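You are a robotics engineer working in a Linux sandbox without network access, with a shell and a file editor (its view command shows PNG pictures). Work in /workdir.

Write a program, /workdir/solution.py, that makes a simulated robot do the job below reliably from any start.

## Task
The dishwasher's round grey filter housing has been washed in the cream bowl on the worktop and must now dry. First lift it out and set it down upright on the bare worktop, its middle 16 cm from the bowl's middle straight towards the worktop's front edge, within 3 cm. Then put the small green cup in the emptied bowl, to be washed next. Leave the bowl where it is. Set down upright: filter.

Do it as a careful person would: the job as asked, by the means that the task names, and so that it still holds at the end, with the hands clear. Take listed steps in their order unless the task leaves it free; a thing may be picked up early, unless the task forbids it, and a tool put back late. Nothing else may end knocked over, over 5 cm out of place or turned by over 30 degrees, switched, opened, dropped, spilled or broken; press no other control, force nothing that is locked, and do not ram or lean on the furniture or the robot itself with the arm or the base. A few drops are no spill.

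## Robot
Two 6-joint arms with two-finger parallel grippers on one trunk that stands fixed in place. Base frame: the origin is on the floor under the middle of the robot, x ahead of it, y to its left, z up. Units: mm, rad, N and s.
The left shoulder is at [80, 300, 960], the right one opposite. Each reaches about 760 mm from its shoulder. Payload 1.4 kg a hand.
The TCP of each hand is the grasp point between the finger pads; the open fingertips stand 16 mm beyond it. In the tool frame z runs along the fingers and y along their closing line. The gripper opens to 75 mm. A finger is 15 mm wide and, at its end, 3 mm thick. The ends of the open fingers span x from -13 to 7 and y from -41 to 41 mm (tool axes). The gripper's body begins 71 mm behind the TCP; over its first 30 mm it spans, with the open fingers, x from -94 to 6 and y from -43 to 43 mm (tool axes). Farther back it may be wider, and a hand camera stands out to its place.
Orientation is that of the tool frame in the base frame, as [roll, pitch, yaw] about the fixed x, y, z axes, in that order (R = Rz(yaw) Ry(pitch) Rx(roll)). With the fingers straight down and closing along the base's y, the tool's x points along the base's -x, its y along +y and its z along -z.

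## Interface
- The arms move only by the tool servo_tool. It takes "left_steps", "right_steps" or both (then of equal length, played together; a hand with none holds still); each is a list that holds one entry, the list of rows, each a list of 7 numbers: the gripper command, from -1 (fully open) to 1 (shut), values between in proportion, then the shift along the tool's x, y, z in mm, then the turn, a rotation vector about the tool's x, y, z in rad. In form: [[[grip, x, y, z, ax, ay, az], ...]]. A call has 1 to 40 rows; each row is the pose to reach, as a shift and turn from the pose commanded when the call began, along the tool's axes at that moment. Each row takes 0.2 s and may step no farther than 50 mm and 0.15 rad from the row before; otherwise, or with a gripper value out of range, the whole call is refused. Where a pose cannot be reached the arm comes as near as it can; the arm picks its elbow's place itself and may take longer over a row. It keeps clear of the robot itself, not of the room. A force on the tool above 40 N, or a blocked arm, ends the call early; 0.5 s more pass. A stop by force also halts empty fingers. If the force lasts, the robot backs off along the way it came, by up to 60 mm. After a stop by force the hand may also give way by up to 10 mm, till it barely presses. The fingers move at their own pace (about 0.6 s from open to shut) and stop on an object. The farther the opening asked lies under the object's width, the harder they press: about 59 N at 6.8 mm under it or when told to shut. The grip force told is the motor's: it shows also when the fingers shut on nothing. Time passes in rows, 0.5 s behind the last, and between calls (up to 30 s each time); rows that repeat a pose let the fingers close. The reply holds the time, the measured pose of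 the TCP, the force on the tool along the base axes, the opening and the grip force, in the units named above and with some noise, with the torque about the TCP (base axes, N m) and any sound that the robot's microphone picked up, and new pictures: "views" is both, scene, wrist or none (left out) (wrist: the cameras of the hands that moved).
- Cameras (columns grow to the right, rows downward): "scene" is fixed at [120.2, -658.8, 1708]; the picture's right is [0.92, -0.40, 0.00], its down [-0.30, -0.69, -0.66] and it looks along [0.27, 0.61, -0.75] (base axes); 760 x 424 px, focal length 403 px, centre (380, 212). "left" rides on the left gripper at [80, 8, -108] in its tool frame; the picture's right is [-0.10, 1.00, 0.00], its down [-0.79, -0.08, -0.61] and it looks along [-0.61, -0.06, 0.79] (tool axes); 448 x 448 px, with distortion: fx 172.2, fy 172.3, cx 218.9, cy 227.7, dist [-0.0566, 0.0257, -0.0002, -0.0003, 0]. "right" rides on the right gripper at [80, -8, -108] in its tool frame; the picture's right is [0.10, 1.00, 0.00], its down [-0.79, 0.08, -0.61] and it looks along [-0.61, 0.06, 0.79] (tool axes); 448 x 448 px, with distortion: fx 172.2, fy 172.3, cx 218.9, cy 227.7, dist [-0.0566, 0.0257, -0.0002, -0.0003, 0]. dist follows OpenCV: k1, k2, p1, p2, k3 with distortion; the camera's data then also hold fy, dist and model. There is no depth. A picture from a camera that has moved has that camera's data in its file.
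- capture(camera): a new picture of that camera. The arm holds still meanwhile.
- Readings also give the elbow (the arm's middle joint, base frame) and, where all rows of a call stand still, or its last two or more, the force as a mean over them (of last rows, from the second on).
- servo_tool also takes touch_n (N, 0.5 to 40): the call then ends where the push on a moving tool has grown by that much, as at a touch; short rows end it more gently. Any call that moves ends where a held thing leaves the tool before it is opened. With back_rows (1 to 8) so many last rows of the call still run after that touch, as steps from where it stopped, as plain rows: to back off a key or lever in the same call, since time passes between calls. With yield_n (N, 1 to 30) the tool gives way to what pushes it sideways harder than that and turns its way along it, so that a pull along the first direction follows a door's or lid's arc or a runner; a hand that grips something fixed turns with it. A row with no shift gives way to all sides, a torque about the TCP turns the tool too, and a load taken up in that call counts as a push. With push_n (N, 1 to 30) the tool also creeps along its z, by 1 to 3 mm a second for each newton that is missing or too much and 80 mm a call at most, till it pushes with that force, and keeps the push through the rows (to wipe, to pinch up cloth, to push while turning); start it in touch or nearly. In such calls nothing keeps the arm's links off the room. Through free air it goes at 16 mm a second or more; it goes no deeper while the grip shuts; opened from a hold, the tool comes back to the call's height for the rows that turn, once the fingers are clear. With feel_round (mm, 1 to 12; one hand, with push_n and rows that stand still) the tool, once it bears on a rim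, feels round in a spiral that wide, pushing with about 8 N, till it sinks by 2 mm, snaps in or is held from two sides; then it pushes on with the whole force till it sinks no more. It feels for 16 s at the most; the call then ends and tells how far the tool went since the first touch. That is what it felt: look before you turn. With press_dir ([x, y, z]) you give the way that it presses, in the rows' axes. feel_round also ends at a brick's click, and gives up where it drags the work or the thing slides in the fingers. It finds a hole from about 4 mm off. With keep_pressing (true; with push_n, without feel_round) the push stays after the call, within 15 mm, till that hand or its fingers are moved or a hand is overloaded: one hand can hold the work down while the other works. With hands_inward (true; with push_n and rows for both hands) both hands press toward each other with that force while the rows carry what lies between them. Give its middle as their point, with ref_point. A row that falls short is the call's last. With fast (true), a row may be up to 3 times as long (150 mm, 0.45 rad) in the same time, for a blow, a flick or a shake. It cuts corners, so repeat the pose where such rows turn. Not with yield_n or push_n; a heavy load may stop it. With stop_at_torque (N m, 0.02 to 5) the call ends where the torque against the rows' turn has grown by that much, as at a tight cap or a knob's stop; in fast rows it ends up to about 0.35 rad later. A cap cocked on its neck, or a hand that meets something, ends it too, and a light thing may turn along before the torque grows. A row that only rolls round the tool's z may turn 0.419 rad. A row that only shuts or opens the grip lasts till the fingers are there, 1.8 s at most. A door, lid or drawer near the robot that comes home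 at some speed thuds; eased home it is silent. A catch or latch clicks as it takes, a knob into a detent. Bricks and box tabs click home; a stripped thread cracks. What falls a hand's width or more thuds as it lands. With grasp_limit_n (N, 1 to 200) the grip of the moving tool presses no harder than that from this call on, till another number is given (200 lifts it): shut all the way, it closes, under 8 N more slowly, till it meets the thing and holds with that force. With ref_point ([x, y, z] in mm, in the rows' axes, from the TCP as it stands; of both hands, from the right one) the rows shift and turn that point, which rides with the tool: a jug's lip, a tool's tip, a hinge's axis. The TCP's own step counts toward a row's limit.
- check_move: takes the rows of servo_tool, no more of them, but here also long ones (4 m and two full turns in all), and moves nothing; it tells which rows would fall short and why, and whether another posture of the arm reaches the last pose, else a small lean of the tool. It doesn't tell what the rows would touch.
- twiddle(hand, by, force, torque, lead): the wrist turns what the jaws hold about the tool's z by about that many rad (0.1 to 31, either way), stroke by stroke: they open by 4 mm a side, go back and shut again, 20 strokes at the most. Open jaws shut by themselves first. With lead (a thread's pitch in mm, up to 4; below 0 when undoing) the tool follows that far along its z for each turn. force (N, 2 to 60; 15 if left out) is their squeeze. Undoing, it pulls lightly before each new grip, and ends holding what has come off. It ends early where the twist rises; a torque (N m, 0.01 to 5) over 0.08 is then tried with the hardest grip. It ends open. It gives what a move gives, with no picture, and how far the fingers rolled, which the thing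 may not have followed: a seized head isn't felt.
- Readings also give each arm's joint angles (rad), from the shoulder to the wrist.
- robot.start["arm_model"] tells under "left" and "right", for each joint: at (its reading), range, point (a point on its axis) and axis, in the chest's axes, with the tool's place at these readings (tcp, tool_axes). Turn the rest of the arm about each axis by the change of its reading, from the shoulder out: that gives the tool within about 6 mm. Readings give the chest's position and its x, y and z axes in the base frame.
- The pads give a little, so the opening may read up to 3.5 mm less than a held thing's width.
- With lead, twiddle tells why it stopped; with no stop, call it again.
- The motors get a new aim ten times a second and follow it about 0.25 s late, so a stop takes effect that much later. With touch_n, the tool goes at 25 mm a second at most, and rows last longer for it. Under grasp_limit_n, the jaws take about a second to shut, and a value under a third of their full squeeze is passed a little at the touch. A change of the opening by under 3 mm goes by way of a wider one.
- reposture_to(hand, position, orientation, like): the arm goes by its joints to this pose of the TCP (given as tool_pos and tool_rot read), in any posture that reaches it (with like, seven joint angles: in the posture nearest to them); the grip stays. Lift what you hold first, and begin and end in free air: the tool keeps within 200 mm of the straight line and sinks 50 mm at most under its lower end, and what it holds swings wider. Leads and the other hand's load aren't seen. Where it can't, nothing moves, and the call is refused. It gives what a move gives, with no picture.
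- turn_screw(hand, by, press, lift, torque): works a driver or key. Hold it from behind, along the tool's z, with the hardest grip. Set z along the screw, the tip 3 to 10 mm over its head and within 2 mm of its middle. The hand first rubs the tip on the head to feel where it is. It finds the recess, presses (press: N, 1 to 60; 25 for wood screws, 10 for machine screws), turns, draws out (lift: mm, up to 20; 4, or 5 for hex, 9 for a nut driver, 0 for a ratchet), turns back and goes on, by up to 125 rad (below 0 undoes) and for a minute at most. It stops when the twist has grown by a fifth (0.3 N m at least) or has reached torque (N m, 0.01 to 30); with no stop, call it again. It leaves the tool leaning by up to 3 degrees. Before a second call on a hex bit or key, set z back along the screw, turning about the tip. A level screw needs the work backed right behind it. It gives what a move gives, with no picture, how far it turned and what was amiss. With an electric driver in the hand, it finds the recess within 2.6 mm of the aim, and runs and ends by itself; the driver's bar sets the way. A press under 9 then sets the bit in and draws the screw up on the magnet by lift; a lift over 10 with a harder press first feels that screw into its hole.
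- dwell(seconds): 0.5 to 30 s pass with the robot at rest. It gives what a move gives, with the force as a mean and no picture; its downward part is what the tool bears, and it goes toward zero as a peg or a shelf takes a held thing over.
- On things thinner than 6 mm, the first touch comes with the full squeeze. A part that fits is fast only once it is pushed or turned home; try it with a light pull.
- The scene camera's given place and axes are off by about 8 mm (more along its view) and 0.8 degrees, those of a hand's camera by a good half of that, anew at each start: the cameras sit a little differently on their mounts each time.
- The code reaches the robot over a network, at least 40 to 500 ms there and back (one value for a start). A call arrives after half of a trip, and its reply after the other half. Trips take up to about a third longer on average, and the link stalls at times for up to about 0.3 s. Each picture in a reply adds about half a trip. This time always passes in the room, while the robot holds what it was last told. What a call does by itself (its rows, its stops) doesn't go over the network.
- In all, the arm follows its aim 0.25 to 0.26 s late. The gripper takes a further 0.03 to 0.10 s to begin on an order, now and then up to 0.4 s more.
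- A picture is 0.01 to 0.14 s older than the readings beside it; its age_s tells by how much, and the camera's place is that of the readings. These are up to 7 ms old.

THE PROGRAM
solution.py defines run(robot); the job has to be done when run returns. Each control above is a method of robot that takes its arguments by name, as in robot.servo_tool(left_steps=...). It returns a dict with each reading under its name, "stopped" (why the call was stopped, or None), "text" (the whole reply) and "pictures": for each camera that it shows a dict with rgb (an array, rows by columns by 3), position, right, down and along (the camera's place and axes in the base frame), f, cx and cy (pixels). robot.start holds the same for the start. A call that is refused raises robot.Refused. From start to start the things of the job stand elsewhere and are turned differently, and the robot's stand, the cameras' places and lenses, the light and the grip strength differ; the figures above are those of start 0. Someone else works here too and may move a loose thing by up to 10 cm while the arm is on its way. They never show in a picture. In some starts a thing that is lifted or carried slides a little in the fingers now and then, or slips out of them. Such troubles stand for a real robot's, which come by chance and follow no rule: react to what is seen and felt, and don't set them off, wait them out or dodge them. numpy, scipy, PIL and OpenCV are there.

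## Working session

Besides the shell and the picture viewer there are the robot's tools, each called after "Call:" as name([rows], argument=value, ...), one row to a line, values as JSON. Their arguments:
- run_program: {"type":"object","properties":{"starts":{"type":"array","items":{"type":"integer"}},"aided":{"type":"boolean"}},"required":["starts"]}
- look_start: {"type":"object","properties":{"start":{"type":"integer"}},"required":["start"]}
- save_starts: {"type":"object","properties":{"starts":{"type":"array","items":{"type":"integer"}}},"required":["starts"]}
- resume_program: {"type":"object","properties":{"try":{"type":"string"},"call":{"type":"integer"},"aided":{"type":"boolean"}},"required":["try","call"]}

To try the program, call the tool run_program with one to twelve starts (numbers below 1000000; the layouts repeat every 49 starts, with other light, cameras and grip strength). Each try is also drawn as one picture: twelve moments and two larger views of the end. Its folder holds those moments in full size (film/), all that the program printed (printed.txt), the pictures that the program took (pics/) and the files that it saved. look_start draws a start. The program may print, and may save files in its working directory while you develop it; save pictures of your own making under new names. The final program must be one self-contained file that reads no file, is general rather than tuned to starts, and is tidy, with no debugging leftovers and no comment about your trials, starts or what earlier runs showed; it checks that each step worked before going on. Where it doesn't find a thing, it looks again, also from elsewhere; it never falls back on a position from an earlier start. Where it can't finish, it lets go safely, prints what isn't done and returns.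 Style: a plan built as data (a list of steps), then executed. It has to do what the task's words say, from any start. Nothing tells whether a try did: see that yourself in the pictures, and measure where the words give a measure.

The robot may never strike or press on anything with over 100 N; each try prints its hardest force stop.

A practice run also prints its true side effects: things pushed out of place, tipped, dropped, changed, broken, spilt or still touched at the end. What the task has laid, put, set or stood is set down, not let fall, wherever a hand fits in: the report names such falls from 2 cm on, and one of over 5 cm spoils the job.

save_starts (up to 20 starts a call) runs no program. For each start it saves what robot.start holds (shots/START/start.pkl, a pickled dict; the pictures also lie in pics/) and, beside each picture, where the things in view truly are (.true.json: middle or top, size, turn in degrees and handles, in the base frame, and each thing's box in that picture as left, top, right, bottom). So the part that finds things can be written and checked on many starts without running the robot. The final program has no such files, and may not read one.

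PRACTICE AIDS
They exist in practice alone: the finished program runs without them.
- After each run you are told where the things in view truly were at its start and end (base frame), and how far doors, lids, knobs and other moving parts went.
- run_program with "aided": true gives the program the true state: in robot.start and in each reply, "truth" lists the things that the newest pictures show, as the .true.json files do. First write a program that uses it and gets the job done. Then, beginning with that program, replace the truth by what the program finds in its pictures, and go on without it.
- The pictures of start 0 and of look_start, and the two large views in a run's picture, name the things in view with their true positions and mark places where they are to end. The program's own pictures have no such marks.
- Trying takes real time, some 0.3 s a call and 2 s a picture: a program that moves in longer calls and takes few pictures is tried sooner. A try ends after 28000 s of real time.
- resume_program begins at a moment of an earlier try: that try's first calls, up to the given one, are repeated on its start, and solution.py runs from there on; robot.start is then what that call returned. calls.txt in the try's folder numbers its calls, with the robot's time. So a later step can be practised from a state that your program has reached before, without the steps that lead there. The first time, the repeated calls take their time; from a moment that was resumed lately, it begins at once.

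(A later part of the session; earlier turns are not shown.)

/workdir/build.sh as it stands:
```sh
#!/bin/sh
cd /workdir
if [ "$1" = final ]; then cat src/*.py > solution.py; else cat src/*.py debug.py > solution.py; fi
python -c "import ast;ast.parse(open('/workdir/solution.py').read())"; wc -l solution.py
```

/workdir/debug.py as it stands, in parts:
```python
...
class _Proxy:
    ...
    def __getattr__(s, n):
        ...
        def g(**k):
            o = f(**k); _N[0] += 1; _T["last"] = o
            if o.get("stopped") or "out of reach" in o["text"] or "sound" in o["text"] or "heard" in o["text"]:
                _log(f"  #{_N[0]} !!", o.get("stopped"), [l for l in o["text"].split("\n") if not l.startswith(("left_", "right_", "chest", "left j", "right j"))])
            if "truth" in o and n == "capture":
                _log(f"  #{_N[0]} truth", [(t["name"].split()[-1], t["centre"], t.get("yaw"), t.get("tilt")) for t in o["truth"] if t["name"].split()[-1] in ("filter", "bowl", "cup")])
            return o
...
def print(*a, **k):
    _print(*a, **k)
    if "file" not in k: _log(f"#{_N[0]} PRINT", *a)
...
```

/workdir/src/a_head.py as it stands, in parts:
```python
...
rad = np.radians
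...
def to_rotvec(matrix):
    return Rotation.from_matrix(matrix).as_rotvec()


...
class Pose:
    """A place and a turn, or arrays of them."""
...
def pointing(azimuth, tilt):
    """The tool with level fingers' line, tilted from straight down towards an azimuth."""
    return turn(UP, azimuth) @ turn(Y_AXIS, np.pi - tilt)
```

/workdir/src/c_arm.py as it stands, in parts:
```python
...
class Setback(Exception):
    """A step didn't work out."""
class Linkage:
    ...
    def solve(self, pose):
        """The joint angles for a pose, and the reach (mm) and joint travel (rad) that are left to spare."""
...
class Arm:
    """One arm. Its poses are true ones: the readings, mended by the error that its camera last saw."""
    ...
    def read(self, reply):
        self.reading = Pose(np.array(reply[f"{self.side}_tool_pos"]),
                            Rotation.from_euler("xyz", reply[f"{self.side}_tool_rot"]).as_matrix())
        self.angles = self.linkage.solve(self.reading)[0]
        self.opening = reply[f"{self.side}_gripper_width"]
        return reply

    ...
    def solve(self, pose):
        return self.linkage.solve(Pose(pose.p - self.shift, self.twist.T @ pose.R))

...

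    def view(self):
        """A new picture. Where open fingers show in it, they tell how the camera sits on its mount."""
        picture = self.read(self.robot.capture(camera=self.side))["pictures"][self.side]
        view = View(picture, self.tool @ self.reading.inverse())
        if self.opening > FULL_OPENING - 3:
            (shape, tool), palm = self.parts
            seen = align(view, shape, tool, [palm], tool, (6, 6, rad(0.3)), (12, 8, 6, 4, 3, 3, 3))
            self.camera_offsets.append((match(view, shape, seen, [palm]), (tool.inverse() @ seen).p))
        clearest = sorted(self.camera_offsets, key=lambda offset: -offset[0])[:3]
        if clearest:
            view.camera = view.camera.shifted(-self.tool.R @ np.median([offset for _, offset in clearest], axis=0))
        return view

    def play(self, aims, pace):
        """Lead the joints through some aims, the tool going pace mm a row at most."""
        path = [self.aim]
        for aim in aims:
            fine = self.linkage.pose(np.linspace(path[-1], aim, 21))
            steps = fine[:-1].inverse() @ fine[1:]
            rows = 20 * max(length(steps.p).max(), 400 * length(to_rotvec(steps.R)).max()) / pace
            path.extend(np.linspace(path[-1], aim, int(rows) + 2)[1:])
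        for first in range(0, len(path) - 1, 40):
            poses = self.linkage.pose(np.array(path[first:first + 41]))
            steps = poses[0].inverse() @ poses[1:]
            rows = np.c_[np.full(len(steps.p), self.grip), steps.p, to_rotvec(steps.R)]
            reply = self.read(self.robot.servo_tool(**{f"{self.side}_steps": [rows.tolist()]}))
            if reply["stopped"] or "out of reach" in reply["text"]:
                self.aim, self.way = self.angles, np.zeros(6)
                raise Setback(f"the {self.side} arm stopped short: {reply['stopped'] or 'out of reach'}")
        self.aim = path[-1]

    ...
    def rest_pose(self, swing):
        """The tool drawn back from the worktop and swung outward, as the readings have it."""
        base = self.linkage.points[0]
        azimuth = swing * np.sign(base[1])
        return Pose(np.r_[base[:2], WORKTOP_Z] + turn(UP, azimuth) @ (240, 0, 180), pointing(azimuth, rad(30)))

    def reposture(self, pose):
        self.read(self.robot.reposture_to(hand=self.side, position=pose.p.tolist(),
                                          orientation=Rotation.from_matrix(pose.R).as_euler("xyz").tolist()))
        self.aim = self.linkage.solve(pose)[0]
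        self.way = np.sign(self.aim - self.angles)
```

Call:
run_program(starts=[0,22], aided=true)

```text
start 0: the program ran to its end; ended at 14 s after 9 calls; force stops 0; side effects: none; picture: runs/006_start0/film.png
truly, at the start (base frame, mm): dishwasher filter middle [585.0, 50.0, 968.0], turned -90.0 degrees; kitchen unit worktop top [689.0, 183.0, 910.0], turned -90.0 degrees; used espresso cup middle [550.0, -202.0, 938.0], turned -85.0 degrees; used cereal bowl middle [585.0, 50.0, 944.0], turned -90.0 degrees; dishwasher start button middle [349.0, -370.0, 828.0], slid to -0.0 (shut 0.0, open 3.0); dishwasher program button middle [349.0, -250.0, 828.0], slid to -0.0 (shut 0.0, open 3.0); dishwasher power button middle [349.0, -40.0, 828.0], slid to -0.0 (shut 0.0, open 3.0); used mug middle [500.0, 652.0, 957.0], turned -90.0 degrees; cutlery drawer middle [601.0, 454.0, 751.0], slid to 0.0 (shut 0.0, open 420.0)
truly, at the end (base frame, mm): dishwasher filter middle [585.0, 50.0, 968.0], turned -90.0 degrees; kitchen unit worktop top [689.0, 183.0, 910.0], turned -90.0 degrees; used espresso cup middle [550.0, -202.0, 938.0], turned -85.0 degrees; used cereal bowl middle [585.0, 50.0, 944.0], turned -90.0 degrees; dishwasher start button middle [349.0, -370.0, 828.0], slid to -0.0 (shut 0.0, open 3.0); dishwasher program button middle [349.0, -250.0, 828.0], slid to -0.0 (shut 0.0, open 3.0); used teacup middle [940.0, 140.0, 941.0], turned -120.0 degrees; used teaspoon middle [665.0, -310.0, 917.0], turned -82.0 degrees
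truly, parts that move: dishwasher start button slides from 0 (shut) to 3 (open) mm: -0 at the start, -0 to -0 on the way, -0 at the end; dishwasher program button slides from 0 (shut) to 3 (open) mm: -0 at the start, -0 to -0 on the way, -0 at the end; dishwasher power button slides from 0 (shut) to 3 (open) mm: -0 at the start, -0 to -0 on the way, -0 at the end; cutlery drawer slides from 0 (shut) to 420 (open) mm: 0 at the start, 0 to 0 on the way, 0 at the end
carry)
    ~~~~^^^^^^^
  File "solution.py", line 1174, in g
    _log(f"#{_N[0]} STEP {f.__name__} cpu {_tm.process_time():.0f}"); return getattr(Carry, f.__name__)(c)
                                                                             ~~~~~~~~~~~~~~~~~~~~~~~~~~^^^
  File "solution.py", line 983, in look_from_above
    self.room.sight(arm, self.shape, arm.view(), {}, 45)
                                     ~~~~~~~~^^
  File "solution.py", line 1141, in g
    r = f(*a, **k); after(r, *a, **k); return r
  File "solution.py", line 589, in view
    picture = self.read(self.robot.capture(camera=self.side))["pictures"][self.side]
              ~~~~~~~~~^^^^^^^^^^^^^^^^^^^^^^^^^^^^^^^^^^^^^^
  File "solution.py", line 557, in read
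    self.reading = Pose(np.array(reply[f"{self.side}_tool_pos"]),
                                 ~~~~~^^^^^^^^^^^^^^^^^^^^^^^^^
KeyError: 'left_tool_pos'

start 22: the program ran to its end; ended at 15 s after 9 calls; force stops 0; side effects: none; picture: runs/006_start22/film.png
truly, at the start (base frame, mm): dishwasher filter middle [620.0, 165.0, 968.0], turned -90.0 degrees; kitchen unit worktop top [689.0, 383.0, 910.0], turned -90.0 degrees; used espresso cup middle [483.0, -70.0, 938.0], turned -101.0 degrees; used cereal bowl middle [620.0, 165.0, 944.0], turned -90.0 degrees; dishwasher start button middle [349.0, -170.0, 828.0], slid to -0.0 (shut 0.0, open 3.0); dishwasher program button middle [349.0, -50.0, 828.0], slid to -0.0 (shut 0.0, open 3.0)
truly, at the end (base frame, mm): dishwasher filter middle [620.0, 165.0, 968.0], turned -90.0 degrees; kitchen unit worktop top [689.0, 383.0, 910.0], turned -90.0 degrees; used espresso cup middle [483.0, -70.0, 938.0], turned -101.0 degrees; used cereal bowl middle [620.0, 165.0, 944.0], turned -90.0 degrees; used teaspoon middle [665.0, -110.0, 917.0], turned -82.0 degrees; used teacup middle [940.0, 340.0, 941.0], turned -120.0 degrees
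truly, parts that move: dishwasher start button slides from 0 (shut) to 3 (open) mm: -0 at the start, -0 to -0 on the way, -0 at the end; dishwasher program button slides from 0 (shut) to 3 (open) mm: -0 at the start, -0 to -0 on the way, -0 at the end
carry)
    ~~~~^^^^^^^
  File "solution.py", line 1174, in g
    _log(f"#{_N[0]} STEP {f.__name__} cpu {_tm.process_time():.0f}"); return getattr(Carry, f.__name__)(c)
                                                                             ~~~~~~~~~~~~~~~~~~~~~~~~~~^^^
  File "solution.py", line 983, in look_from_above
    self.room.sight(arm, self.shape, arm.view(), {}, 45)
                                     ~~~~~~~~^^
  File "solution.py", line 1141, in g
    r = f(*a, **k); after(r, *a, **k); return r
  File "solution.py", line 589, in view
    picture = self.read(self.robot.capture(camera=self.side))["pictures"][self.side]
              ~~~~~~~~~^^^^^^^^^^^^^^^^^^^^^^^^^^^^^^^^^^^^^^
  File "solution.py", line 557, in read
    self.reading = Pose(np.array(reply[f"{self.side}_tool_pos"]),
                                 ~~~~~^^^^^^^^^^^^^^^^^^^^^^^^^
KeyError: 'left_tool_pos'
```

```bash
cd /workdir && python - <<'E'
s=open('src/c_arm.py').read()
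s=s.replace('''        picture = self.read(self.robot.capture(camera=self.side))["pictures"][self.side]
''','''        picture = self.send([[self.grip] + 6 * [0.0]], views="wrist")["pictures"][self.side]
''')
s=s.replace('''            rows = np.c_[np.full(len(steps.p), self.grip), steps.p, to_rotvec(steps.R)]
            reply = self.read(self.robot.servo_tool(**{f"{self.side}_steps": [rows.tolist()]}))
            if reply["stopped"] or "out of reach" in reply["text"]:
                self.aim, self.way = self.angles, np.zeros(6)
                raise Setback(f"the {self.side} arm stopped short: {reply['stopped'] or 'out of reach'}")
''','''            self.send(np.c_[np.full(len(steps.p), self.grip), steps.p, to_rotvec(steps.R)].tolist())
''')
s=s.replace('''    def view(self):''','''    def send(self, rows, **options):
        reply = self.read(self.robot.servo_tool(**{f"{self.side}_steps": [rows]}, **options))
        if reply["stopped"] or "out of reach" in reply["text"]:
            self.aim, self.way = self.angles, np.zeros(6)
            raise Setback(f"the {self.side} arm stopped short: {reply['stopped'] or 'out of reach'}")
        return reply

    def view(self):''')
open('src/c_arm.py','w').write(s)
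s=open('debug.py').read()
s=s.replace('if "truth" in o and n == "capture":','if "truth" in o and o.get("pictures"):')
open('debug.py','w').write(s)
E
./build.sh
```

```text
1193 solution.py
```

Call:
run_program(starts=[22], aided=true)

```text
start 22: the program ran to its end; ended at 285 s after 143 calls; force stops 0; side effects: sump/cap tipped; sump/cap was dropped, not set down; dishwasher filter was let fall 5 cm into its place; picture: runs/007_start22/film.png
truly, at the start (base frame, mm): dishwasher filter middle [620.0, 165.0, 968.0], turned -90.0 degrees; kitchen unit worktop top [689.0, 383.0, 910.0], turned -90.0 degrees; used espresso cup middle [483.0, -70.0, 938.0], turned -101.0 degrees; used cereal bowl middle [620.0, 165.0, 944.0], turned -90.0 degrees; dishwasher start button middle [349.0, -170.0, 828.0], slid to -0.0 (shut 0.0, open 3.0); dishwasher program button middle [349.0, -50.0, 828.0], slid to -0.0 (shut 0.0, open 3.0)
truly, at the end (base frame, mm): dishwasher filter middle [392.0, 220.0, 950.0], turned -26.0 degrees; kitchen unit worktop top [689.0, 383.0, 910.0], turned -90.0 degrees; used espresso cup middle [483.0, -70.0, 938.0], turned -101.0 degrees; used cereal bowl middle [620.0, 165.0, 944.0], turned -90.0 degrees; dishwasher start button middle [349.0, -170.0, 828.0], slid to -0.0 (shut 0.0, open 3.0); dishwasher power button middle [349.0, 160.0, 828.0], slid to -0.0 (shut 0.0, open 3.0)
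truly, parts that move: dishwasher start button slides from 0 (shut) to 3 (open) mm: -0 at the start, -0 to -0 on the way, -0 at the end; dishwasher program button slides from 0 (shut) to 3 (open) mm: -0 at the start, -0 to -0 on the way, -0 at the end; dishwasher power button slides from 0 (shut) to 3 (open) mm: -0 at the start, -0 to -0 on the way, -0 at the end
Setback: the filter isn't in the left hand's picture
Setback: the filter isn't in the left hand's picture
Setback: the filter isn't in the left hand's picture
Setback: the filter isn't in the left hand's picture
Setback: the filter isn't in the left hand's picture
Setback: the filter isn't in the left hand's picture
Setback: the filter isn't in the left hand's picture
Setback: the filter isn't in the left hand's picture
Not done: stand the filter on the worktop in front of the bowl
Not done: put the cup in the bowl
```

```bash
cd /workdir && head -90 runs/007_start22/trace.txt | cut -c1-230
```

```text
  #3 truth [('filter', [620.0, 165.0, 968.0], -90.0, 0), ('cup', [483.0, -70.0, 938.0], -101.0, 0), ('bowl', [620.0, 165.0, 944.0], -90.0, 0)]
  #3 search bowl r420 fit 0.84 d[ 78.6 127.5  -2.9] [628.6 157.4 907.1] lean[-0.1  0.1] yaw-0
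  #3 search filter r20 fit 0.94 d[ 0.4  0.9 -0.7] [629.1 158.3 920.3] lean[-0.  -0.1] yaw-90
  #3 search cup r20 fit 0.02 d[-16.6 -20.3  -0.3] [612.  137.1 913.7] lean[-0.1  0.1] yaw-23
  #3 search cup r420 fit 0.79 d[-56.7 -94.4  -1. ] [493.3 -64.5 909. ] lean[-0.1 -0.1] yaw-103
#5 SURVEY {'bowl': '[628.6 157.4 910. ] lean[0. 0.] yaw-0', 'filter': '[629.1 158.3 924. ] lean[0. 0.] yaw-90', 'cup': '[493.3 -64.5 910. ] lean[0. 0.] yaw-103'}
#5 STEP choose cpu 2
  choose filter left cost 0.07 az-14 t46 r60 -> az-24 t46 r198 place [468.6 157.4 910. ] lean[0. 0.] yaw-100
#5 STEP look_from_above cpu 2
  #6 l t7.4 at [ 244.2  455.1 1090.8] cmd-read [-0.4 -0.8 -0.8] sag [ 0.7  5.4  2.5  3.5  0.3 -4. ] w74.8 F[1.7, 1.4, 2.0]
  #7 l t13.6 at [ 587.3  170.  1098.7] cmd-read [ 4.6 -2.  -0. ] sag [ -2.2   5.7 -13.5   4.3  -6.7  -1.6] w74.8 F[-5.2, 2.4, -2.8]
  #8 l t14.9 at [ 591.3  168.7 1104.5] cmd-read [ 2.6  0.1 -0.1] sag [ 0.1 -2.9 -3.7  4.6  2.9 -4.4] w74.8 F[-2.5, 1.2, -1.9]
  #9 truth [('filter', [620.0, 165.0, 968.0], -90.0, 0), ('cup', [483.0, -70.0, 938.0], -101.0, 0), ('bowl', [620.0, 165.0, 944.0], -90.0, 0)]
  #9 mount 0.44 [-1.   1.6 -0.1]
  #9 search bowl r45 fit 0.61 d[-3.  12.3  6.9] [626.  172.1 917. ] lean[ 4.  -0.8] yaw0
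  #9 sight filter moved False shift [ 5.  -1.6 -6.8] twist [-4.   0.8  0. ] [628.8 158.  925.5] lean[-1.8 -0.9] yaw-90
  choose filter left cost 0.07 az-15 t47 r67 -> az-24 t46 r196 place [468.6 157.4 910. ] lean[0. 0.] yaw-100
#9 STEP close_in cpu 3
  #10 l t18.6 at [ 596.4  167.  1097.7] cmd-read [ 2.5  0.2 -0.1] sag [-0.1 -3.4 -2.9  4.4  2.8 -4.5] w24.2 F[-3.9, 1.4, -1.7]
  #11 l t21.1 at [ 593.3  171.7 1054.4] cmd-read [-0.2 -1.5 -7. ] sag [ 0.9  0.1 -3.1 -2.  -2.6 -0.7] w24.2 F[-2.8, 0.4, -0.6]
     reach err [-1.1  1.9  1. ] [0.4 0.1 0.1]
  #12 truth [('filter', [620.0, 165.0, 968.0], -90.0, 0), ('cup', [483.0, -70.0, 938.0], -101.0, 0), ('bowl', [620.0, 165.0, 944.0], -90.0, 0)]
  #12 search bowl r20 fit 0.67 d[-0.8 -1.4 -1.4] [627.9 156.  908.6] lean[-0.1 -0.2] yaw0
  #12 sight filter moved False shift [ 6.2 -0.5 -5.2] twist [-3.9  1.   0. ] [628.4 157.6 925.8] lean[-2.4 -0.4] yaw-90
  #13 l t24.5 at [ 606.   167.4 1030.5] cmd-read [ 1.1 -1.1 -7.5] sag [ 1.4  3.6 -6.9  7.6 -2.6 -1.9] w24.2 F[-1.1, 0.0, 1.2]
  #14 l t25.9 at [ 604.9  167.9 1026. ] cmd-read [ 0.8 -1.3 -3. ] sag [ 2.9  0.5 -7.1  3.2  0.6 -2.5] w24.2 F[-5.6, 1.3, -2.5]
  #15 l t27.4 at [ 606.6  165.6 1031.5] cmd-read [-0.4 -0.8  8.5] sag [ 0.8 -1.   1.6  4.5  1.3 -3.5] w24.2 F[2.3, -1.0, -0.1]
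     reach err [ 1.3 -1.8  2.9] [-0.2 -0.4 -0.1]
  #16 truth [('filter', [620.0, 165.0, 968.0], -90.0, 0), ('cup', [483.0, -70.0, 938.0], -101.0, 0), ('bowl', [620.0, 165.0, 944.0], -90.0, 0)]
  #16 search bowl r20 fit 0.61 d[0.2 1.6 0. ] [628.9 159.2 910. ] lean[ 0.3 -0.3] yaw0
  #16 sight filter moved False shift [ 6.4 -1.5 -5.2] twist [-4.2  1.2  0. ] [629.1 157.1 925. ] lean[-2.7 -0.3] yaw-89
  #17 l t31.1 at [ 612.8  165.8 1015. ] cmd-read [3.9 0.4 0.8] sag [ 0.4 -0.3 -8.5  2.1 -1.1 -4.2] w24.2 F[-4.9, 1.4, -1.7]
  #18 l t32.5 at [ 616.9  163.8 1020.7] cmd-read [ 1.7 -0.1 -1.1] sag [ 1.6 -4.2 -0.4  4.8  4.8 -3.8] w24.2 F[-4.8, 1.9, -1.5]
  #19 l t34.0 at [ 614.1  166.5 1018.2] cmd-read [-2.5  1.7  5.7] sag [ 2.7 -2.5 -5.   3.8  0.9 -4.7] w24.2 F[4.4, -1.5, 0.7]
     reach err [-0.8  1.6 -1. ] [0.2 0.2 0.2]
  #20 l t36.0 at [ 626.3  160.6 1008.2] cmd-read [ 3.7 -0.9 -0.8] sag [ 0.7 -1.6 -0.8 -4.7  0.6 -1. ] w24.2 F[-5.9, 1.6, -2.1]
     reach err [-0.9 -0.8  0.9] [ 0.2  0.1 -0.3]
#20 STEP grip cpu 4
  #21 l t37.3 at [ 626.7  160.8 1008.5] cmd-read [ 3.3 -1.1 -1.1] sag [ 2.  -1.2 -1.3 -3.6  3.6  4.9] w6.8 F[-4.6, 1.7, 0.0]
#21 STEP bring cpu 4
  #22 l t41.7 at [ 451.6  163.3 1063.9] cmd-read [ 0.7 -1.1  9.3] sag [-0.6 -2.8 -6.2 -9.4  5.8 -1.6] w6.7 F[3.0, -1.6, 1.8]
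  #23 truth [('filter', [449.0, 166.0, 1022.0], -101.0, 5), ('cup', [483.0, -70.0, 938.0], -101.0, 0), ('bowl', [620.0, 165.0, 944.0], -90.0, 0)]
  #23 in hand [  7.1 -29.8  28.8] planned [  4.7 -27.2  28.8] turn [ 4.8 -1.  -3.1] [461.  157.3 980.5] lean[-6.1 -3.2] yaw-99
#23 STEP set_down cpu 5
  #24 l t45.8 at [ 461.7  156.6 1011.6] cmd-read [ 2.9 -1.4  3.2] sag [  1.4  -7.3  -4.7 -15.1   6.3  -2.8] w6.7 F[0.5, 0.0, 1.1]
  #25 l t47.3 at [ 463.7  155.4 1027.5] cmd-read [ 3.4 -2.3  6.5] sag [  0.3  -8.9  -6.9 -17.6   0.4  -1.2] w6.7 F[-2.8, 2.4, -3.2]
     reach err [-0.5  0.9 -1.7] [0.4 0.2 0.1]
  #26 l t48.9 at [ 464.2  153.  1014.5] cmd-read [ 3.1 -2.4  1.6] sag [ -2.5  -5.9  -4.7 -15.    1.4  -7.3] w6.7 F[0.6, -0.1, 0.9]
  #27 l t50.1 at [ 464.7  152.8 1010.4] cmd-read [ 2.5 -2.2  1.7] sag [ -2.2  -8.1  -3.1 -14.4   1.6  -7.2] w6.7 F[0.4, -0.1, 1.2]
  #28 l t51.2 at [ 464.6  153.1 1006.2] cmd-read [ 2.6 -2.5  1.9] sag [ -1.5  -7.4  -4.6 -13.6   2.1  -6.7] w6.7 F[-0.4, -0.1, 1.2]
  #29 l t52.3 at [ 464.7  153.1 1003.3] cmd-read [ 2.5 -2.5  0.8] sag [ -1.4  -6.6  -0.8 -18.1   2.3  -6.6] w6.7 F[0.2, -0.6, 1.2]
  #30 l t53.5 at [465.1 152.5 998.8] cmd-read [ 2.1 -1.9  1.3] sag [ -2.5  -9.6  -0.  -16.    1.4  -7.3] w6.7 F[-0.5, 0.0, 1.4]
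  #31 l t54.6 at [465.6 151.9 997.1] cmd-read [ 1.6 -1.3 -1. ] sag [ -2.8  -7.2   3.1 -15.3   2.3  -9. ] w6.7 F[-1.2, 1.2, 2.1]
  #32 l t55.8 at [467.1 151.2 996.9] cmd-read [ 0.  -0.5 -4.8] sag [ -2.7  -4.4   6.9  -8.7   1.7 -11.4] w6.7 F[0.6, -0.1, 3.0]
  #33 l t57.0 at [467.9 150.8 997.2] cmd-read [ 2.1 -1.9  1.4] sag [ -2.4  -8.7  -1.6 -14.3   1.3  -7.1] w6.7 F[-2.2, 1.7, -0.9]
#33 STEP let_go cpu 5
  #34 l t58.4 at [468.4 150.3 997.2] cmd-read [ 1.6 -1.4  1.4] sag [-2.6 -9.6 -3.5 -7.3  1.9 -8.3] w24.0 F[-3.3, 1.8, -0.5]
  #35 l t60.8 at [ 442.8  161.9 1021.5] cmd-read [-1.1  0.8  4.7] sag [ 1.7 -2.  -2.4 -9.3  6.7 -4.2] w24.1 F[3.1, -1.1, 1.0]
  #36 l t67.3 at [ 233.7  439.1 1119.3] cmd-read [-1.4 -0.8  2.2] sag [ 0.6  6.9 -1.4 -0.8  4.7 -2.3] w23.7 F[1.0, -0.7, -2.4]
  #39 truth [('filter', [392.0, 220.0, 950.0], -26.0, 87), ('cup', [483.0, -70.0, 938.0], -101.0, 0), ('bowl', [620.0, 165.0, 944.0], -90.0, 0)]
  #39 search bowl r130 fit 0.94 d[ 0.2 -0.9 -2.6] [628.7 156.3 907.4] lean[-0.4  0.1] yaw0
  #39 search filter r20 fit 0.07 d[ 5.9 -5.8  0.1] [634.6 150.4 921.5] lean[-0.5  0.1] yaw-38
  #39 search filter r130 fit 0.40 d[-63.9  58.   -0.9] [410.1 210.  909.1] lean[0.1 0.1] yaw-45
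  #39 search cup r20 fit 0.00 d[0. 0. 0.] [628.7 156.3 914.4] lean[-0.4  0.1] yaw0
  #39 search cup r130 fit 0.82 d[-0.3  0.3 -1. ] [493.  -64.2 909. ] lean[-0.1 -0. ] yaw-101
#41 SURVEY {'bowl': '[628.7 156.3 910. ] lean[0. 0.] yaw0', 'filter': '[410.1 210.  910. ] lean[0. 0.] yaw-45', 'cup': '[493.  -64.2 910. ] lean[0. 0.] yaw-101'}
#41 STEP choose cpu 6
  choose filter left cost 0.06 az-23 t44 r211 -> az-28 t44 r160 place [468.7 156.3 910. ] lean[0. 0.] yaw-50
#41 STEP look_from_above cpu 7
  #42 l t74.9 at [ 250.5  453.4 1084.5] cmd-read [-0.3 -0.6  0.3] sag [-1.4 -7.5 -0.4  0.3 -4.2 -1.5] w74.8 F[0.4, 0.5, 0.7]
  #43 l t79.7 at [ 367.6  225.3 1083.1] cmd-read [-0.6 -0.6 -0.8] sag [ 2.5  2.6  7.5 -3.5  8.6 -0.7] w74.8 F[2.0, 0.3, 1.5]
  #44 l t81.0 at [ 370.6  226.8 1072.6] cmd-read [ 0.3 -0.7 -2. ] sag [  3.1 -10.    2.3   0.1   1.7   2.7] w74.8 F[0.9, -0.3, 1.7]
  #45 truth [('filter', [392.0, 220.0, 950.0], -26.0, 87), ('cup', [483.0, -70.0, 938.0], -101.0, 0), ('bowl', [620.0, 165.0, 944.0], -90.0, 0)]
  #45 mount 0.24 [2.  0.9 2.4]
  #45 search filter r45 fit 0.30 d[-17.8   8.   -8.1] [391.9 217.8 901.9] lean[-0.3  0.5] yaw-30
  #45 search filter r130 fit 0.30 d[-17.8   8.   -8.1] [391.9 217.8 901.9] lean[-0.3  0.5] yaw-30
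#45 PRINT Setback: the filter isn't in the left hand's picture
  #46 l t85.7 at [ 370.5  226.6 1072.4] cmd-read [ 0.4 -0.5 -1.8] sag [ -0.9 -10.3   1.8   0.3  -4.5   2.2] w24.1 F[-0.3, 0.3, 2.1]
  #47 l t88.3 at [ 341.1  236.3 1094.8] cmd-read [-1.   1.1  3.5] sag [-2.9  5.6 -3.1  0.1 -0.7 -0.1] w24.1 F[-1.0, -1.1, -1.6]
  #48 l t93.0 at [ 249.7  455.2 1082.2] cmd-read [ 0.5 -0.1  0.8] sag [ 3.2 -6.6 -2.2 -2.1 -4.   4. ] w24.1 F[-0.8, -1.9, -2.5]
  #51 truth [('filter', [392.0, 220.0, 950.0], -26.0, 87), ('cup', [483.0, -70.0, 938.0], -101.0, 0), ('bowl', [620.0, 165.0, 944.0], -90.0, 0)]
  #51 search bowl r130 fit 0.94 d[-0.2 -1.3 -1.7] [628.6 154.7 908.3] lean[-0.4 -0. ] yaw0
  #51 search filter r20 fit 0.06 d[ 3.4 -6.6  0.4] [632.  148.1 922.8] lean[-0.5 -0.1] yaw-40
  #51 search filter r130 fit 0.40 d[-0.3 -0.1 -0.5] [409.9 209.9 909.5] lean[ 0. -0.] yaw-44
  #51 search cup r20 fit 0.00 d[0. 0. 0.] [628.6 154.7 915.3] lean[-0.4 -0. ] yaw0
  #51 search cup r130 fit 0.81 d[-0.1  0.2 -1.3] [492.9 -64.1 908.7] lean[-0.1 -0.1] yaw-100
#53 SURVEY {'bowl': '[628.6 154.7 910. ] lean[0. 0.] yaw0', 'filter': '[409.9 209.9 910. ] lean[0. 0.] yaw-44', 'cup': '[492.9 -64.1 910. ] lean[0. 0.] yaw-100'}
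#53 STEP choose cpu 10
  choose filter left cost 0.06 az-21 t44 r211 -> az-28 t44 r160 place [468.6 154.7 910. ] lean[0. 0.] yaw-50
#53 STEP look_from_above cpu 11
```

View /workdir/runs/007_start22/fits.jpg

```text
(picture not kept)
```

View /workdir/runs/007_start22/film.png

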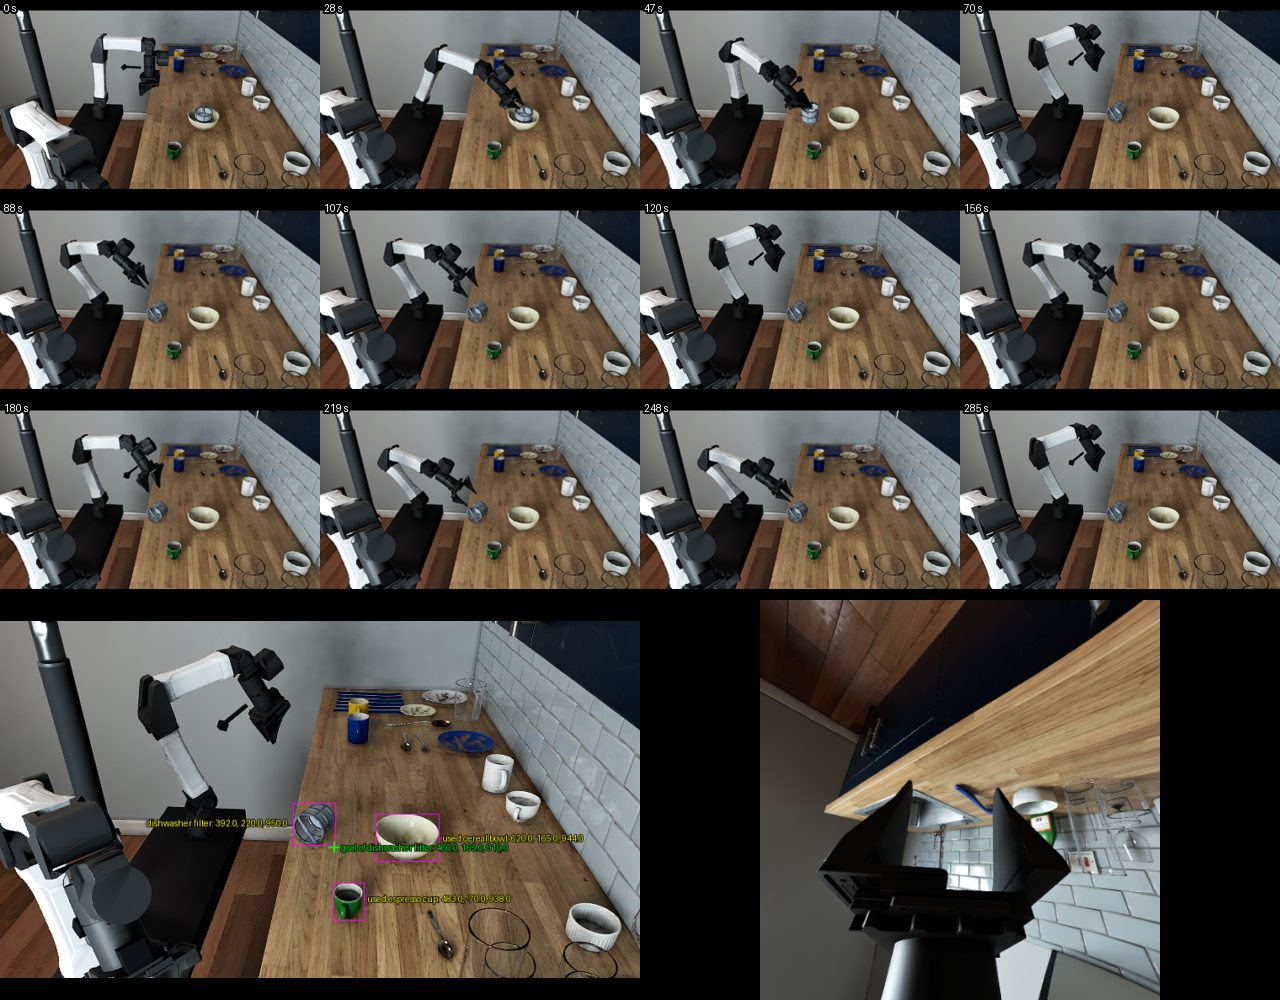

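```bash
cd /workdir && ls runs/007_start22/film; sed -n 20,42p runs/007_start22/calls.txt
```

```text
00_0s.png
01_28s.png
02_47s.png
03_70s.png
04_88s.png
05_107s.png
06_120s.png
07_156s.png
08_180s.png
09_219s.png
10_248s.png
11_285s.png
20 36.0 s servo_tool
21 37.3 s servo_tool
22 41.7 s servo_tool
23 42.6 s servo_tool
24 45.8 s servo_tool
25 47.3 s servo_tool
26 48.9 s servo_tool
27 50.1 s servo_tool
28 51.2 s servo_tool
29 52.3 s servo_tool
30 53.5 s servo_tool
31 54.6 s servo_tool
32 55.8 s servo_tool
33 57.0 s servo_tool
34 58.4 s servo_tool
35 60.8 s servo_tool
36 67.3 s servo_tool
37 68.4 s reposture_to
38 69.3 s reposture_to
39 69.6 s capture
40 71.4 s reposture_to
41 72.4 s reposture_to
42 74.9 s servo_tool
```

```bash
cd /workdir && cat > solution.py <<'E'
import numpy as np, cv2
def run(robot):
    ims=[];g=1-2*24/75
    def go(rows):
        o=robot.servo_tool(left_steps=[rows],views='both')
        t=[t for t in o['truth'] if 'filter' in t['name']][0]
        print(o['left_tool_pos'],o['left_gripper_width'],o['left_force'],t['centre'],t['yaw'],t['tilt'])
        s=o['pictures']['scene'];p=np.array([460,165,990.])-s['position'];R=np.array([s['right'],s['down'],s['along']]);q=R@p
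        c=q[:2]/q[2]*s['f']+[s['cx'],s['cy']]
        ims.append(np.r_[cv2.resize(cv2.getRectSubPix(np.ascontiguousarray(s['rgb']),(100,100),tuple(map(float,c))),(300,300),interpolation=cv2.INTER_CUBIC),cv2.resize(o['pictures']['left']['rgb'][100:300,110:310],(300,300))])
    go([[1,0,0,0,0,0,0]])
    go([[g,0,0,0,0,0,0]]*2)
    for k in range(4): go([[g,0,0,-10,0,0,0]]*2)
    cv2.imwrite('seq.png',np.concatenate(ims,1)[:,:,::-1])
E
```

```text
(no output)
```

Call:
resume_program(try="007_start22", call=33, aided=true)

```text
start 22: the program ran to its end; ended at 65 s after 6 calls; force stops 0; side effects: none; picture: runs/008_start22/film.png
truly, at the start (base frame, mm): dishwasher filter middle [620.0, 165.0, 968.0], turned -90.0 degrees; kitchen unit worktop top [689.0, 383.0, 910.0], turned -90.0 degrees; used espresso cup middle [483.0, -70.0, 938.0], turned -101.0 degrees; used cereal bowl middle [620.0, 165.0, 944.0], turned -90.0 degrees; dishwasher start button middle [349.0, -170.0, 828.0], slid to -0.0 (shut 0.0, open 3.0); dishwasher program button middle [349.0, -50.0, 828.0], slid to -0.0 (shut 0.0, open 3.0)
truly, at the end (base frame, mm): dishwasher filter middle [465.0, 155.0, 954.0], turned -101.0 degrees; kitchen unit worktop top [689.0, 383.0, 910.0], turned -90.0 degrees; used espresso cup middle [483.0, -70.0, 938.0], turned -101.0 degrees; used cereal bowl middle [620.0, 165.0, 944.0], turned -90.0 degrees; used teaspoon middle [665.0, -110.0, 917.0], turned -82.0 degrees
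truly, parts that move: dishwasher start button slides from 0 (shut) to 3 (open) mm: -0 at the start, -0 to -0 on the way, -0 at the end; dishwasher program button slides from 0 (shut) to 3 (open) mm: -0 at the start, -0 to -0 on the way, -0 at the end
[461.2, 152.0, 1003.3] 6.8 [-1.8, 1.5, 0.8] [465.0, 155.0, 957.0] -102.0 4
[461.9, 152.0, 1004.1] 23.9 [-1.7, 0.3, -0.7] [465.0, 155.0, 954.0] -101.0 0
[459.8, 152.2, 1009.2] 23.9 [2.7, -1.0, -1.1] [465.0, 155.0, 954.0] -101.0 0
[452.8, 154.5, 1018.0] 23.9 [4.1, -1.7, 0.9] [465.0, 155.0, 954.0] -101.0 0
[445.3, 157.2, 1023.2] 23.9 [2.9, -0.5, 0.6] [465.0, 155.0, 954.0] -101.0 0
[436.8, 159.6, 1029.6] 23.9 [-0.7, 1.7, -1.4] [465.0, 155.0, 954.0] -101.0 0
```

View /workdir/runs/008_start22/seq.png

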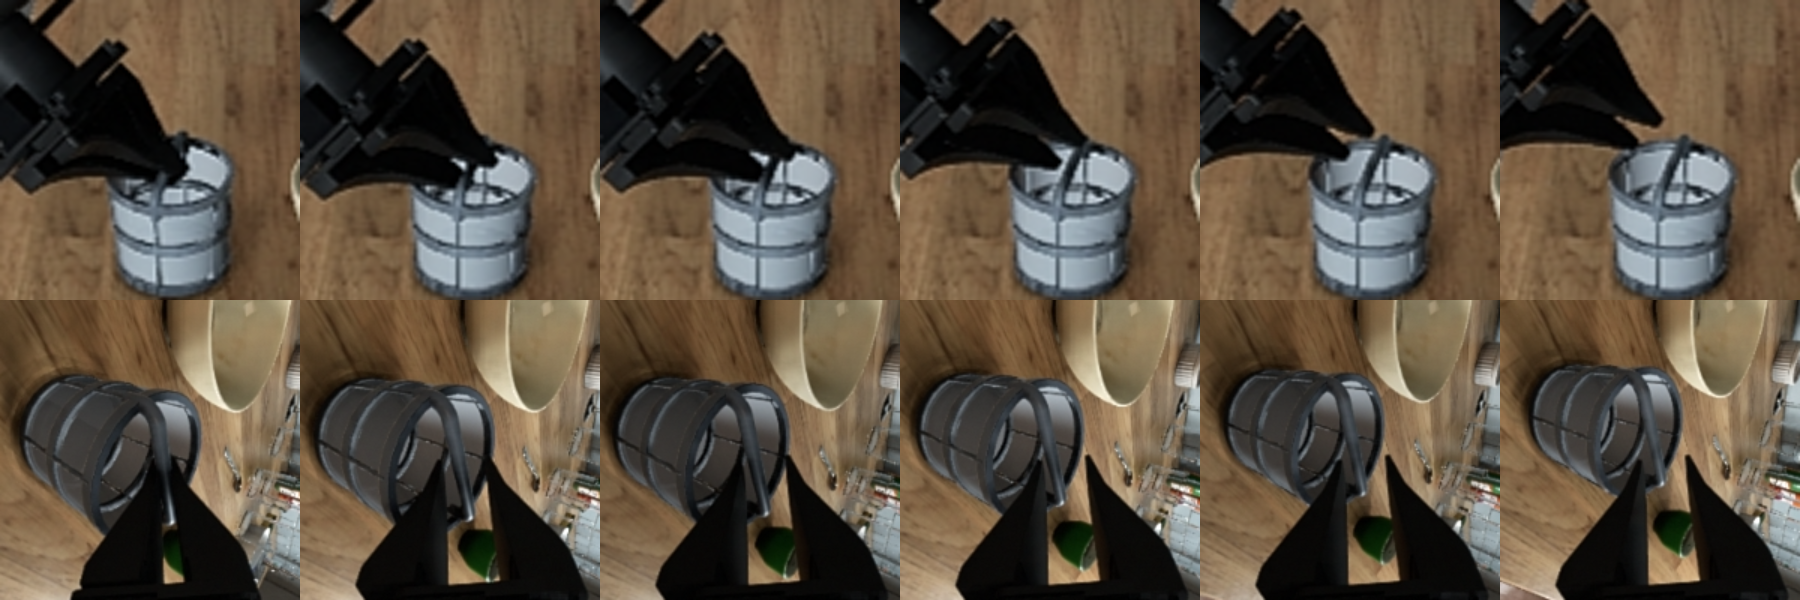

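```bash
cd /workdir && python - <<'E'
s=open('solution.py').read()
s=s.replace("    go([[1,0,0,0,0,0,0]])\n","").replace("    for k in range(4): go([[g,0,0,-10,0,0,0]]*2)\n","    go([[g,0,0,0,0,0,0]]*2)\n")
open('solution.py','w').write(s)
E
```

```text
(no output)
```

Call:
resume_program(try="007_start22", call=35, aided=true)

```text
start 22: the program ran to its end; ended at 63 s after 2 calls; force stops 0; side effects: none; picture: runs/009_start22/film.png
truly, at the start (base frame, mm): dishwasher filter middle [620.0, 165.0, 968.0], turned -90.0 degrees; kitchen unit worktop top [689.0, 383.0, 910.0], turned -90.0 degrees; used espresso cup middle [483.0, -70.0, 938.0], turned -101.0 degrees; used cereal bowl middle [620.0, 165.0, 944.0], turned -90.0 degrees; dishwasher start button middle [349.0, -170.0, 828.0], slid to -0.0 (shut 0.0, open 3.0); dishwasher program button middle [349.0, -50.0, 828.0], slid to -0.0 (shut 0.0, open 3.0)
truly, at the end (base frame, mm): dishwasher filter middle [465.0, 156.0, 954.0], turned -102.0 degrees; kitchen unit worktop top [689.0, 383.0, 910.0], turned -90.0 degrees; used espresso cup middle [483.0, -70.0, 938.0], turned -101.0 degrees; used cereal bowl middle [620.0, 165.0, 944.0], turned -90.0 degrees; used teaspoon middle [665.0, -110.0, 917.0], turned -82.0 degrees
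truly, parts that move: dishwasher start button slides from 0 (shut) to 3 (open) mm: -0 at the start, -0 to -0 on the way, -0 at the end; dishwasher program button slides from 0 (shut) to 3 (open) mm: -0 at the start, -0 to -0 on the way, -0 at the end
[439.1, 163.4, 1033.3] 23.8 [3.5, -0.7, 1.5] [465.0, 156.0, 954.0] -102.0 0
[439.0, 163.3, 1033.2] 23.8 [3.1, -0.1, 0.2] [465.0, 156.0, 954.0] -102.0 0
```

Call:
resume_program(try="007_start22", call=36, aided=true)

```text
start 22: the program ran to its end; ended at 69 s after 2 calls; force stops 0; side effects: none; picture: runs/010_start22/film.png
truly, at the start (base frame, mm): dishwasher filter middle [620.0, 165.0, 968.0], turned -90.0 degrees; kitchen unit worktop top [689.0, 383.0, 910.0], turned -90.0 degrees; used espresso cup middle [483.0, -70.0, 938.0], turned -101.0 degrees; used cereal bowl middle [620.0, 165.0, 944.0], turned -90.0 degrees; dishwasher start button middle [349.0, -170.0, 828.0], slid to -0.0 (shut 0.0, open 3.0); dishwasher program button middle [349.0, -50.0, 828.0], slid to -0.0 (shut 0.0, open 3.0)
truly, at the end (base frame, mm): dishwasher filter middle [465.0, 156.0, 954.0], turned -102.0 degrees; kitchen unit worktop top [689.0, 383.0, 910.0], turned -90.0 degrees; used espresso cup middle [483.0, -70.0, 938.0], turned -101.0 degrees; used cereal bowl middle [620.0, 165.0, 944.0], turned -90.0 degrees
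truly, parts that move: dishwasher start button slides from 0 (shut) to 3 (open) mm: -0 at the start, -0 to -0 on the way, -0 at the end; dishwasher program button slides from 0 (shut) to 3 (open) mm: -0 at the start, -0 to -0 on the way, -0 at the end
[227.5, 440.6, 1124.1] 23.8 [1.5, -0.6, -1.0] [465.0, 156.0, 954.0] -102.0 0
[227.5, 440.6, 1124.1] 23.8 [1.1, -0.1, -2.1] [465.0, 156.0, 954.0] -102.0 0
```

Call:
resume_program(try="007_start22", call=39, aided=true)

```text
start 22: the program ran to its end; ended at 71 s after 2 calls; force stops 0; side effects: none; picture: runs/011_start22/film.png
truly, at the start (base frame, mm): dishwasher filter middle [620.0, 165.0, 968.0], turned -90.0 degrees; kitchen unit worktop top [689.0, 383.0, 910.0], turned -90.0 degrees; used espresso cup middle [483.0, -70.0, 938.0], turned -101.0 degrees; used cereal bowl middle [620.0, 165.0, 944.0], turned -90.0 degrees; dishwasher start button middle [349.0, -170.0, 828.0], slid to -0.0 (shut 0.0, open 3.0); dishwasher program button middle [349.0, -50.0, 828.0], slid to -0.0 (shut 0.0, open 3.0)
truly, at the end (base frame, mm): dishwasher filter middle [465.0, 156.0, 954.0], turned -102.0 degrees; kitchen unit worktop top [689.0, 383.0, 910.0], turned -90.0 degrees; used espresso cup middle [483.0, -70.0, 938.0], turned -101.0 degrees; used cereal bowl middle [620.0, 165.0, 944.0], turned -90.0 degrees
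truly, parts that move: dishwasher start button slides from 0 (shut) to 3 (open) mm: -0 at the start, -0 to -0 on the way, -0 at the end; dishwasher program button slides from 0 (shut) to 3 (open) mm: -0 at the start, -0 to -0 on the way, -0 at the end
[244.1, 453.8, 1089.1] 23.8 [-0.5, -0.5, -1.5] [465.0, 156.0, 954.0] -102.0 0
[244.1, 453.8, 1089.2] 23.8 [-0.8, 0.0, -2.7] [465.0, 156.0, 954.0] -102.0 0
```

```bash
cd /workdir && cat src/*.py > solution.py && cat >> solution.py <<'E'


def run(robot):
    import pickle
    log=[]
    for side in ('left','right'):
        a=Arm(robot,side); a.reposture(a.rest_pose(0))
        s=1 if side=='left' else -1
        for centre in ((560,s*200,1130),(430,s*200,1100)) if side=='left' else ((500,s*200,1100),):
            q0=a.linkage.solve(Pose(np.array(centre,float),pointing(-s*0.2,rad(50))))[0]
            sg=np.array([1,1,1,-1,1,1])
            a.play([q0-0.05*sg,q0,q0],20)
            seq=[0,0,-4,-8,-12,-16,-20,-24,-28,-32,-40,-40,-32,-24,-16,-8,0,0,-30,-30,-10,-10,-20,10,-60,-60,0,0]
            for d in seq:
                a.play([q0+d/1000*sg]*2,20)
                o=robot.dwell(seconds=0.5) if False else None
                log.append((side,centre,d,a.aim-q0,a.angles-q0))
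        a.play([a.linkage.solve(a.rest_pose(0))[0]],30)
    pickle.dump(log,open('log.pkl','wb'))
E
```

```text
(no output)
```

Call:
run_program(starts=[22,5,13], aided=true)

```text
start 22: the program ran to its end; ended at 118 s after 91 calls; force stops 0; side effects: none; picture: runs/012_start22/film.png
truly, at the start (base frame, mm): dishwasher filter middle [620.0, 165.0, 968.0], turned -90.0 degrees; kitchen unit worktop top [689.0, 383.0, 910.0], turned -90.0 degrees; used espresso cup middle [483.0, -70.0, 938.0], turned -101.0 degrees; used cereal bowl middle [620.0, 165.0, 944.0], turned -90.0 degrees; dishwasher start button middle [349.0, -170.0, 828.0], slid to -0.0 (shut 0.0, open 3.0); dishwasher program button middle [349.0, -50.0, 828.0], slid to -0.0 (shut 0.0, open 3.0)
truly, at the end (base frame, mm): dishwasher filter middle [620.0, 165.0, 968.0], turned -90.0 degrees; kitchen unit worktop top [689.0, 383.0, 910.0], turned -90.0 degrees; used espresso cup middle [483.0, -70.0, 938.0], turned -101.0 degrees; used cereal bowl middle [620.0, 165.0, 944.0], turned -90.0 degrees; dishwasher start button middle [349.0, -170.0, 828.0], slid to -0.0 (shut 0.0, open 3.0); dishwasher program button middle [349.0, -50.0, 828.0], slid to -0.0 (shut 0.0, open 3.0); tall beer glass middle [685.0, -340.0, 1032.0], turned -90.0 degrees; used teaspoon middle [665.0, -110.0, 917.0], turned -82.0 degrees
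truly, parts that move: dishwasher start button slides from 0 (shut) to 3 (open) mm: -0 at the start, -0 to -0 on the way, -0 at the end; dishwasher program button slides from 0 (shut) to 3 (open) mm: -0 at the start, -0 to -0 on the way, -0 at the end

start 5: the program ran to its end; ended at 106 s after 91 calls; force stops 0; side effects: none; picture: runs/012_start5/film.png
truly, at the start (base frame, mm): dishwasher filter middle [611.0, 50.0, 968.0], turned -90.0 degrees; kitchen unit worktop top [739.0, 183.0, 910.0], turned -90.0 degrees; used espresso cup middle [462.0, -121.0, 938.0], turned -156.0 degrees; used cereal bowl middle [611.0, 50.0, 944.0], turned -90.0 degrees; dishwasher program button middle [399.0, -250.0, 828.0], slid to -0.0 (shut 0.0, open 3.0); dishwasher power button middle [399.0, -40.0, 828.0], slid to -0.0 (shut 0.0, open 3.0); cutlery drawer middle [651.0, 454.0, 751.0], slid to 0.0 (shut 0.0, open 420.0); used teaspoon middle [715.0, -310.0, 917.0], turned -82.0 degrees; dishwasher door middle [428.0, -150.0, 498.0], turned to 0.0 degrees (shut 0.0, open 90.0); used mug middle [550.0, 652.0, 957.0], turned -90.0 degrees
truly, at the end (base frame, mm): dishwasher filter middle [611.0, 50.0, 968.0], turned -90.0 degrees; kitchen unit worktop top [739.0, 183.0, 910.0], turned -90.0 degrees; used espresso cup middle [462.0, -121.0, 938.0], turned -156.0 degrees; used cereal bowl middle [611.0, 50.0, 944.0], turned -90.0 degrees; dishwasher program button middle [399.0, -250.0, 828.0], slid to -0.0 (shut 0.0, open 3.0); dishwasher start button middle [399.0, -370.0, 828.0], slid to -0.0 (shut 0.0, open 3.0); dishwasher power button middle [399.0, -40.0, 828.0], slid to -0.0 (shut 0.0, open 3.0)
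truly, parts that move: dishwasher program button slides from 0 (shut) to 3 (open) mm: -0 at the start, -0 to -0 on the way, -0 at the end; dishwasher power button slides from 0 (shut) to 3 (open) mm: -0 at the start, -0 to -0 on the way, -0 at the end; cutlery drawer slides from 0 (shut) to 420 (open) mm: 0 at the start, 0 to 0 on the way, 0 at the end; dishwasher door turns from 0 (shut) to 90 (open) degrees: 0 at the start, 0 to 0 on the way, 0 at the end; dishwasher start button slides from 0 (shut) to 3 (open) mm: -0 at the start, -0 to -0 on the way, -0 at the end

start 13: the program ran to its end; ended at 131 s after 91 calls; force stops 0; side effects: none; picture: runs/012_start13/film.png
truly, at the start (base frame, mm): dishwasher filter middle [632.0, 200.0, 968.0], turned -90.0 degrees; kitchen unit worktop top [739.0, 333.0, 910.0], turned -90.0 degrees; used espresso cup middle [446.0, -168.0, 938.0], turned -147.0 degrees; used cereal bowl middle [632.0, 200.0, 944.0], turned -90.0 degrees; dishwasher power button middle [399.0, 110.0, 828.0], slid to -0.0 (shut 0.0, open 3.0); dishwasher program button middle [399.0, -100.0, 828.0], slid to -0.0 (shut 0.0, open 3.0); used teaspoon middle [715.0, -160.0, 917.0], turned -82.0 degrees; kitchen unit cupboard door middle [429.0, -502.0, 510.0], turned to 0.0 degrees (shut 0.0, open 94.0)
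truly, at the end (base frame, mm): dishwasher filter middle [632.0, 200.0, 968.0], turned -90.0 degrees; kitchen unit worktop top [739.0, 333.0, 910.0], turned -90.0 degrees; used espresso cup middle [446.0, -168.0, 938.0], turned -147.0 degrees; used cereal bowl middle [632.0, 200.0, 944.0], turned -90.0 degrees; dishwasher start button middle [399.0, -220.0, 828.0], slid to -0.0 (shut 0.0, open 3.0); dishwasher power button middle [399.0, 110.0, 828.0], slid to -0.0 (shut 0.0, open 3.0); dishwasher program button middle [399.0, -100.0, 828.0], slid to -0.0 (shut 0.0, open 3.0)
truly, parts that move: dishwasher power button slides from 0 (shut) to 3 (open) mm: -0 at the start, -0 to -0 on the way, -0 at the end; dishwasher program button slides from 0 (shut) to 3 (open) mm: -0 at the start, -0 to -0 on the way, -0 at the end; kitchen unit cupboard door turns from 0 (shut) to 94 (open) degrees: 0 at the start, 0 to 0 on the way, 0 at the end; dishwasher start button slides from 0 (shut) to 3 (open) mm: -0 at the start, -0 to -0 on the way, -0 at the end
```

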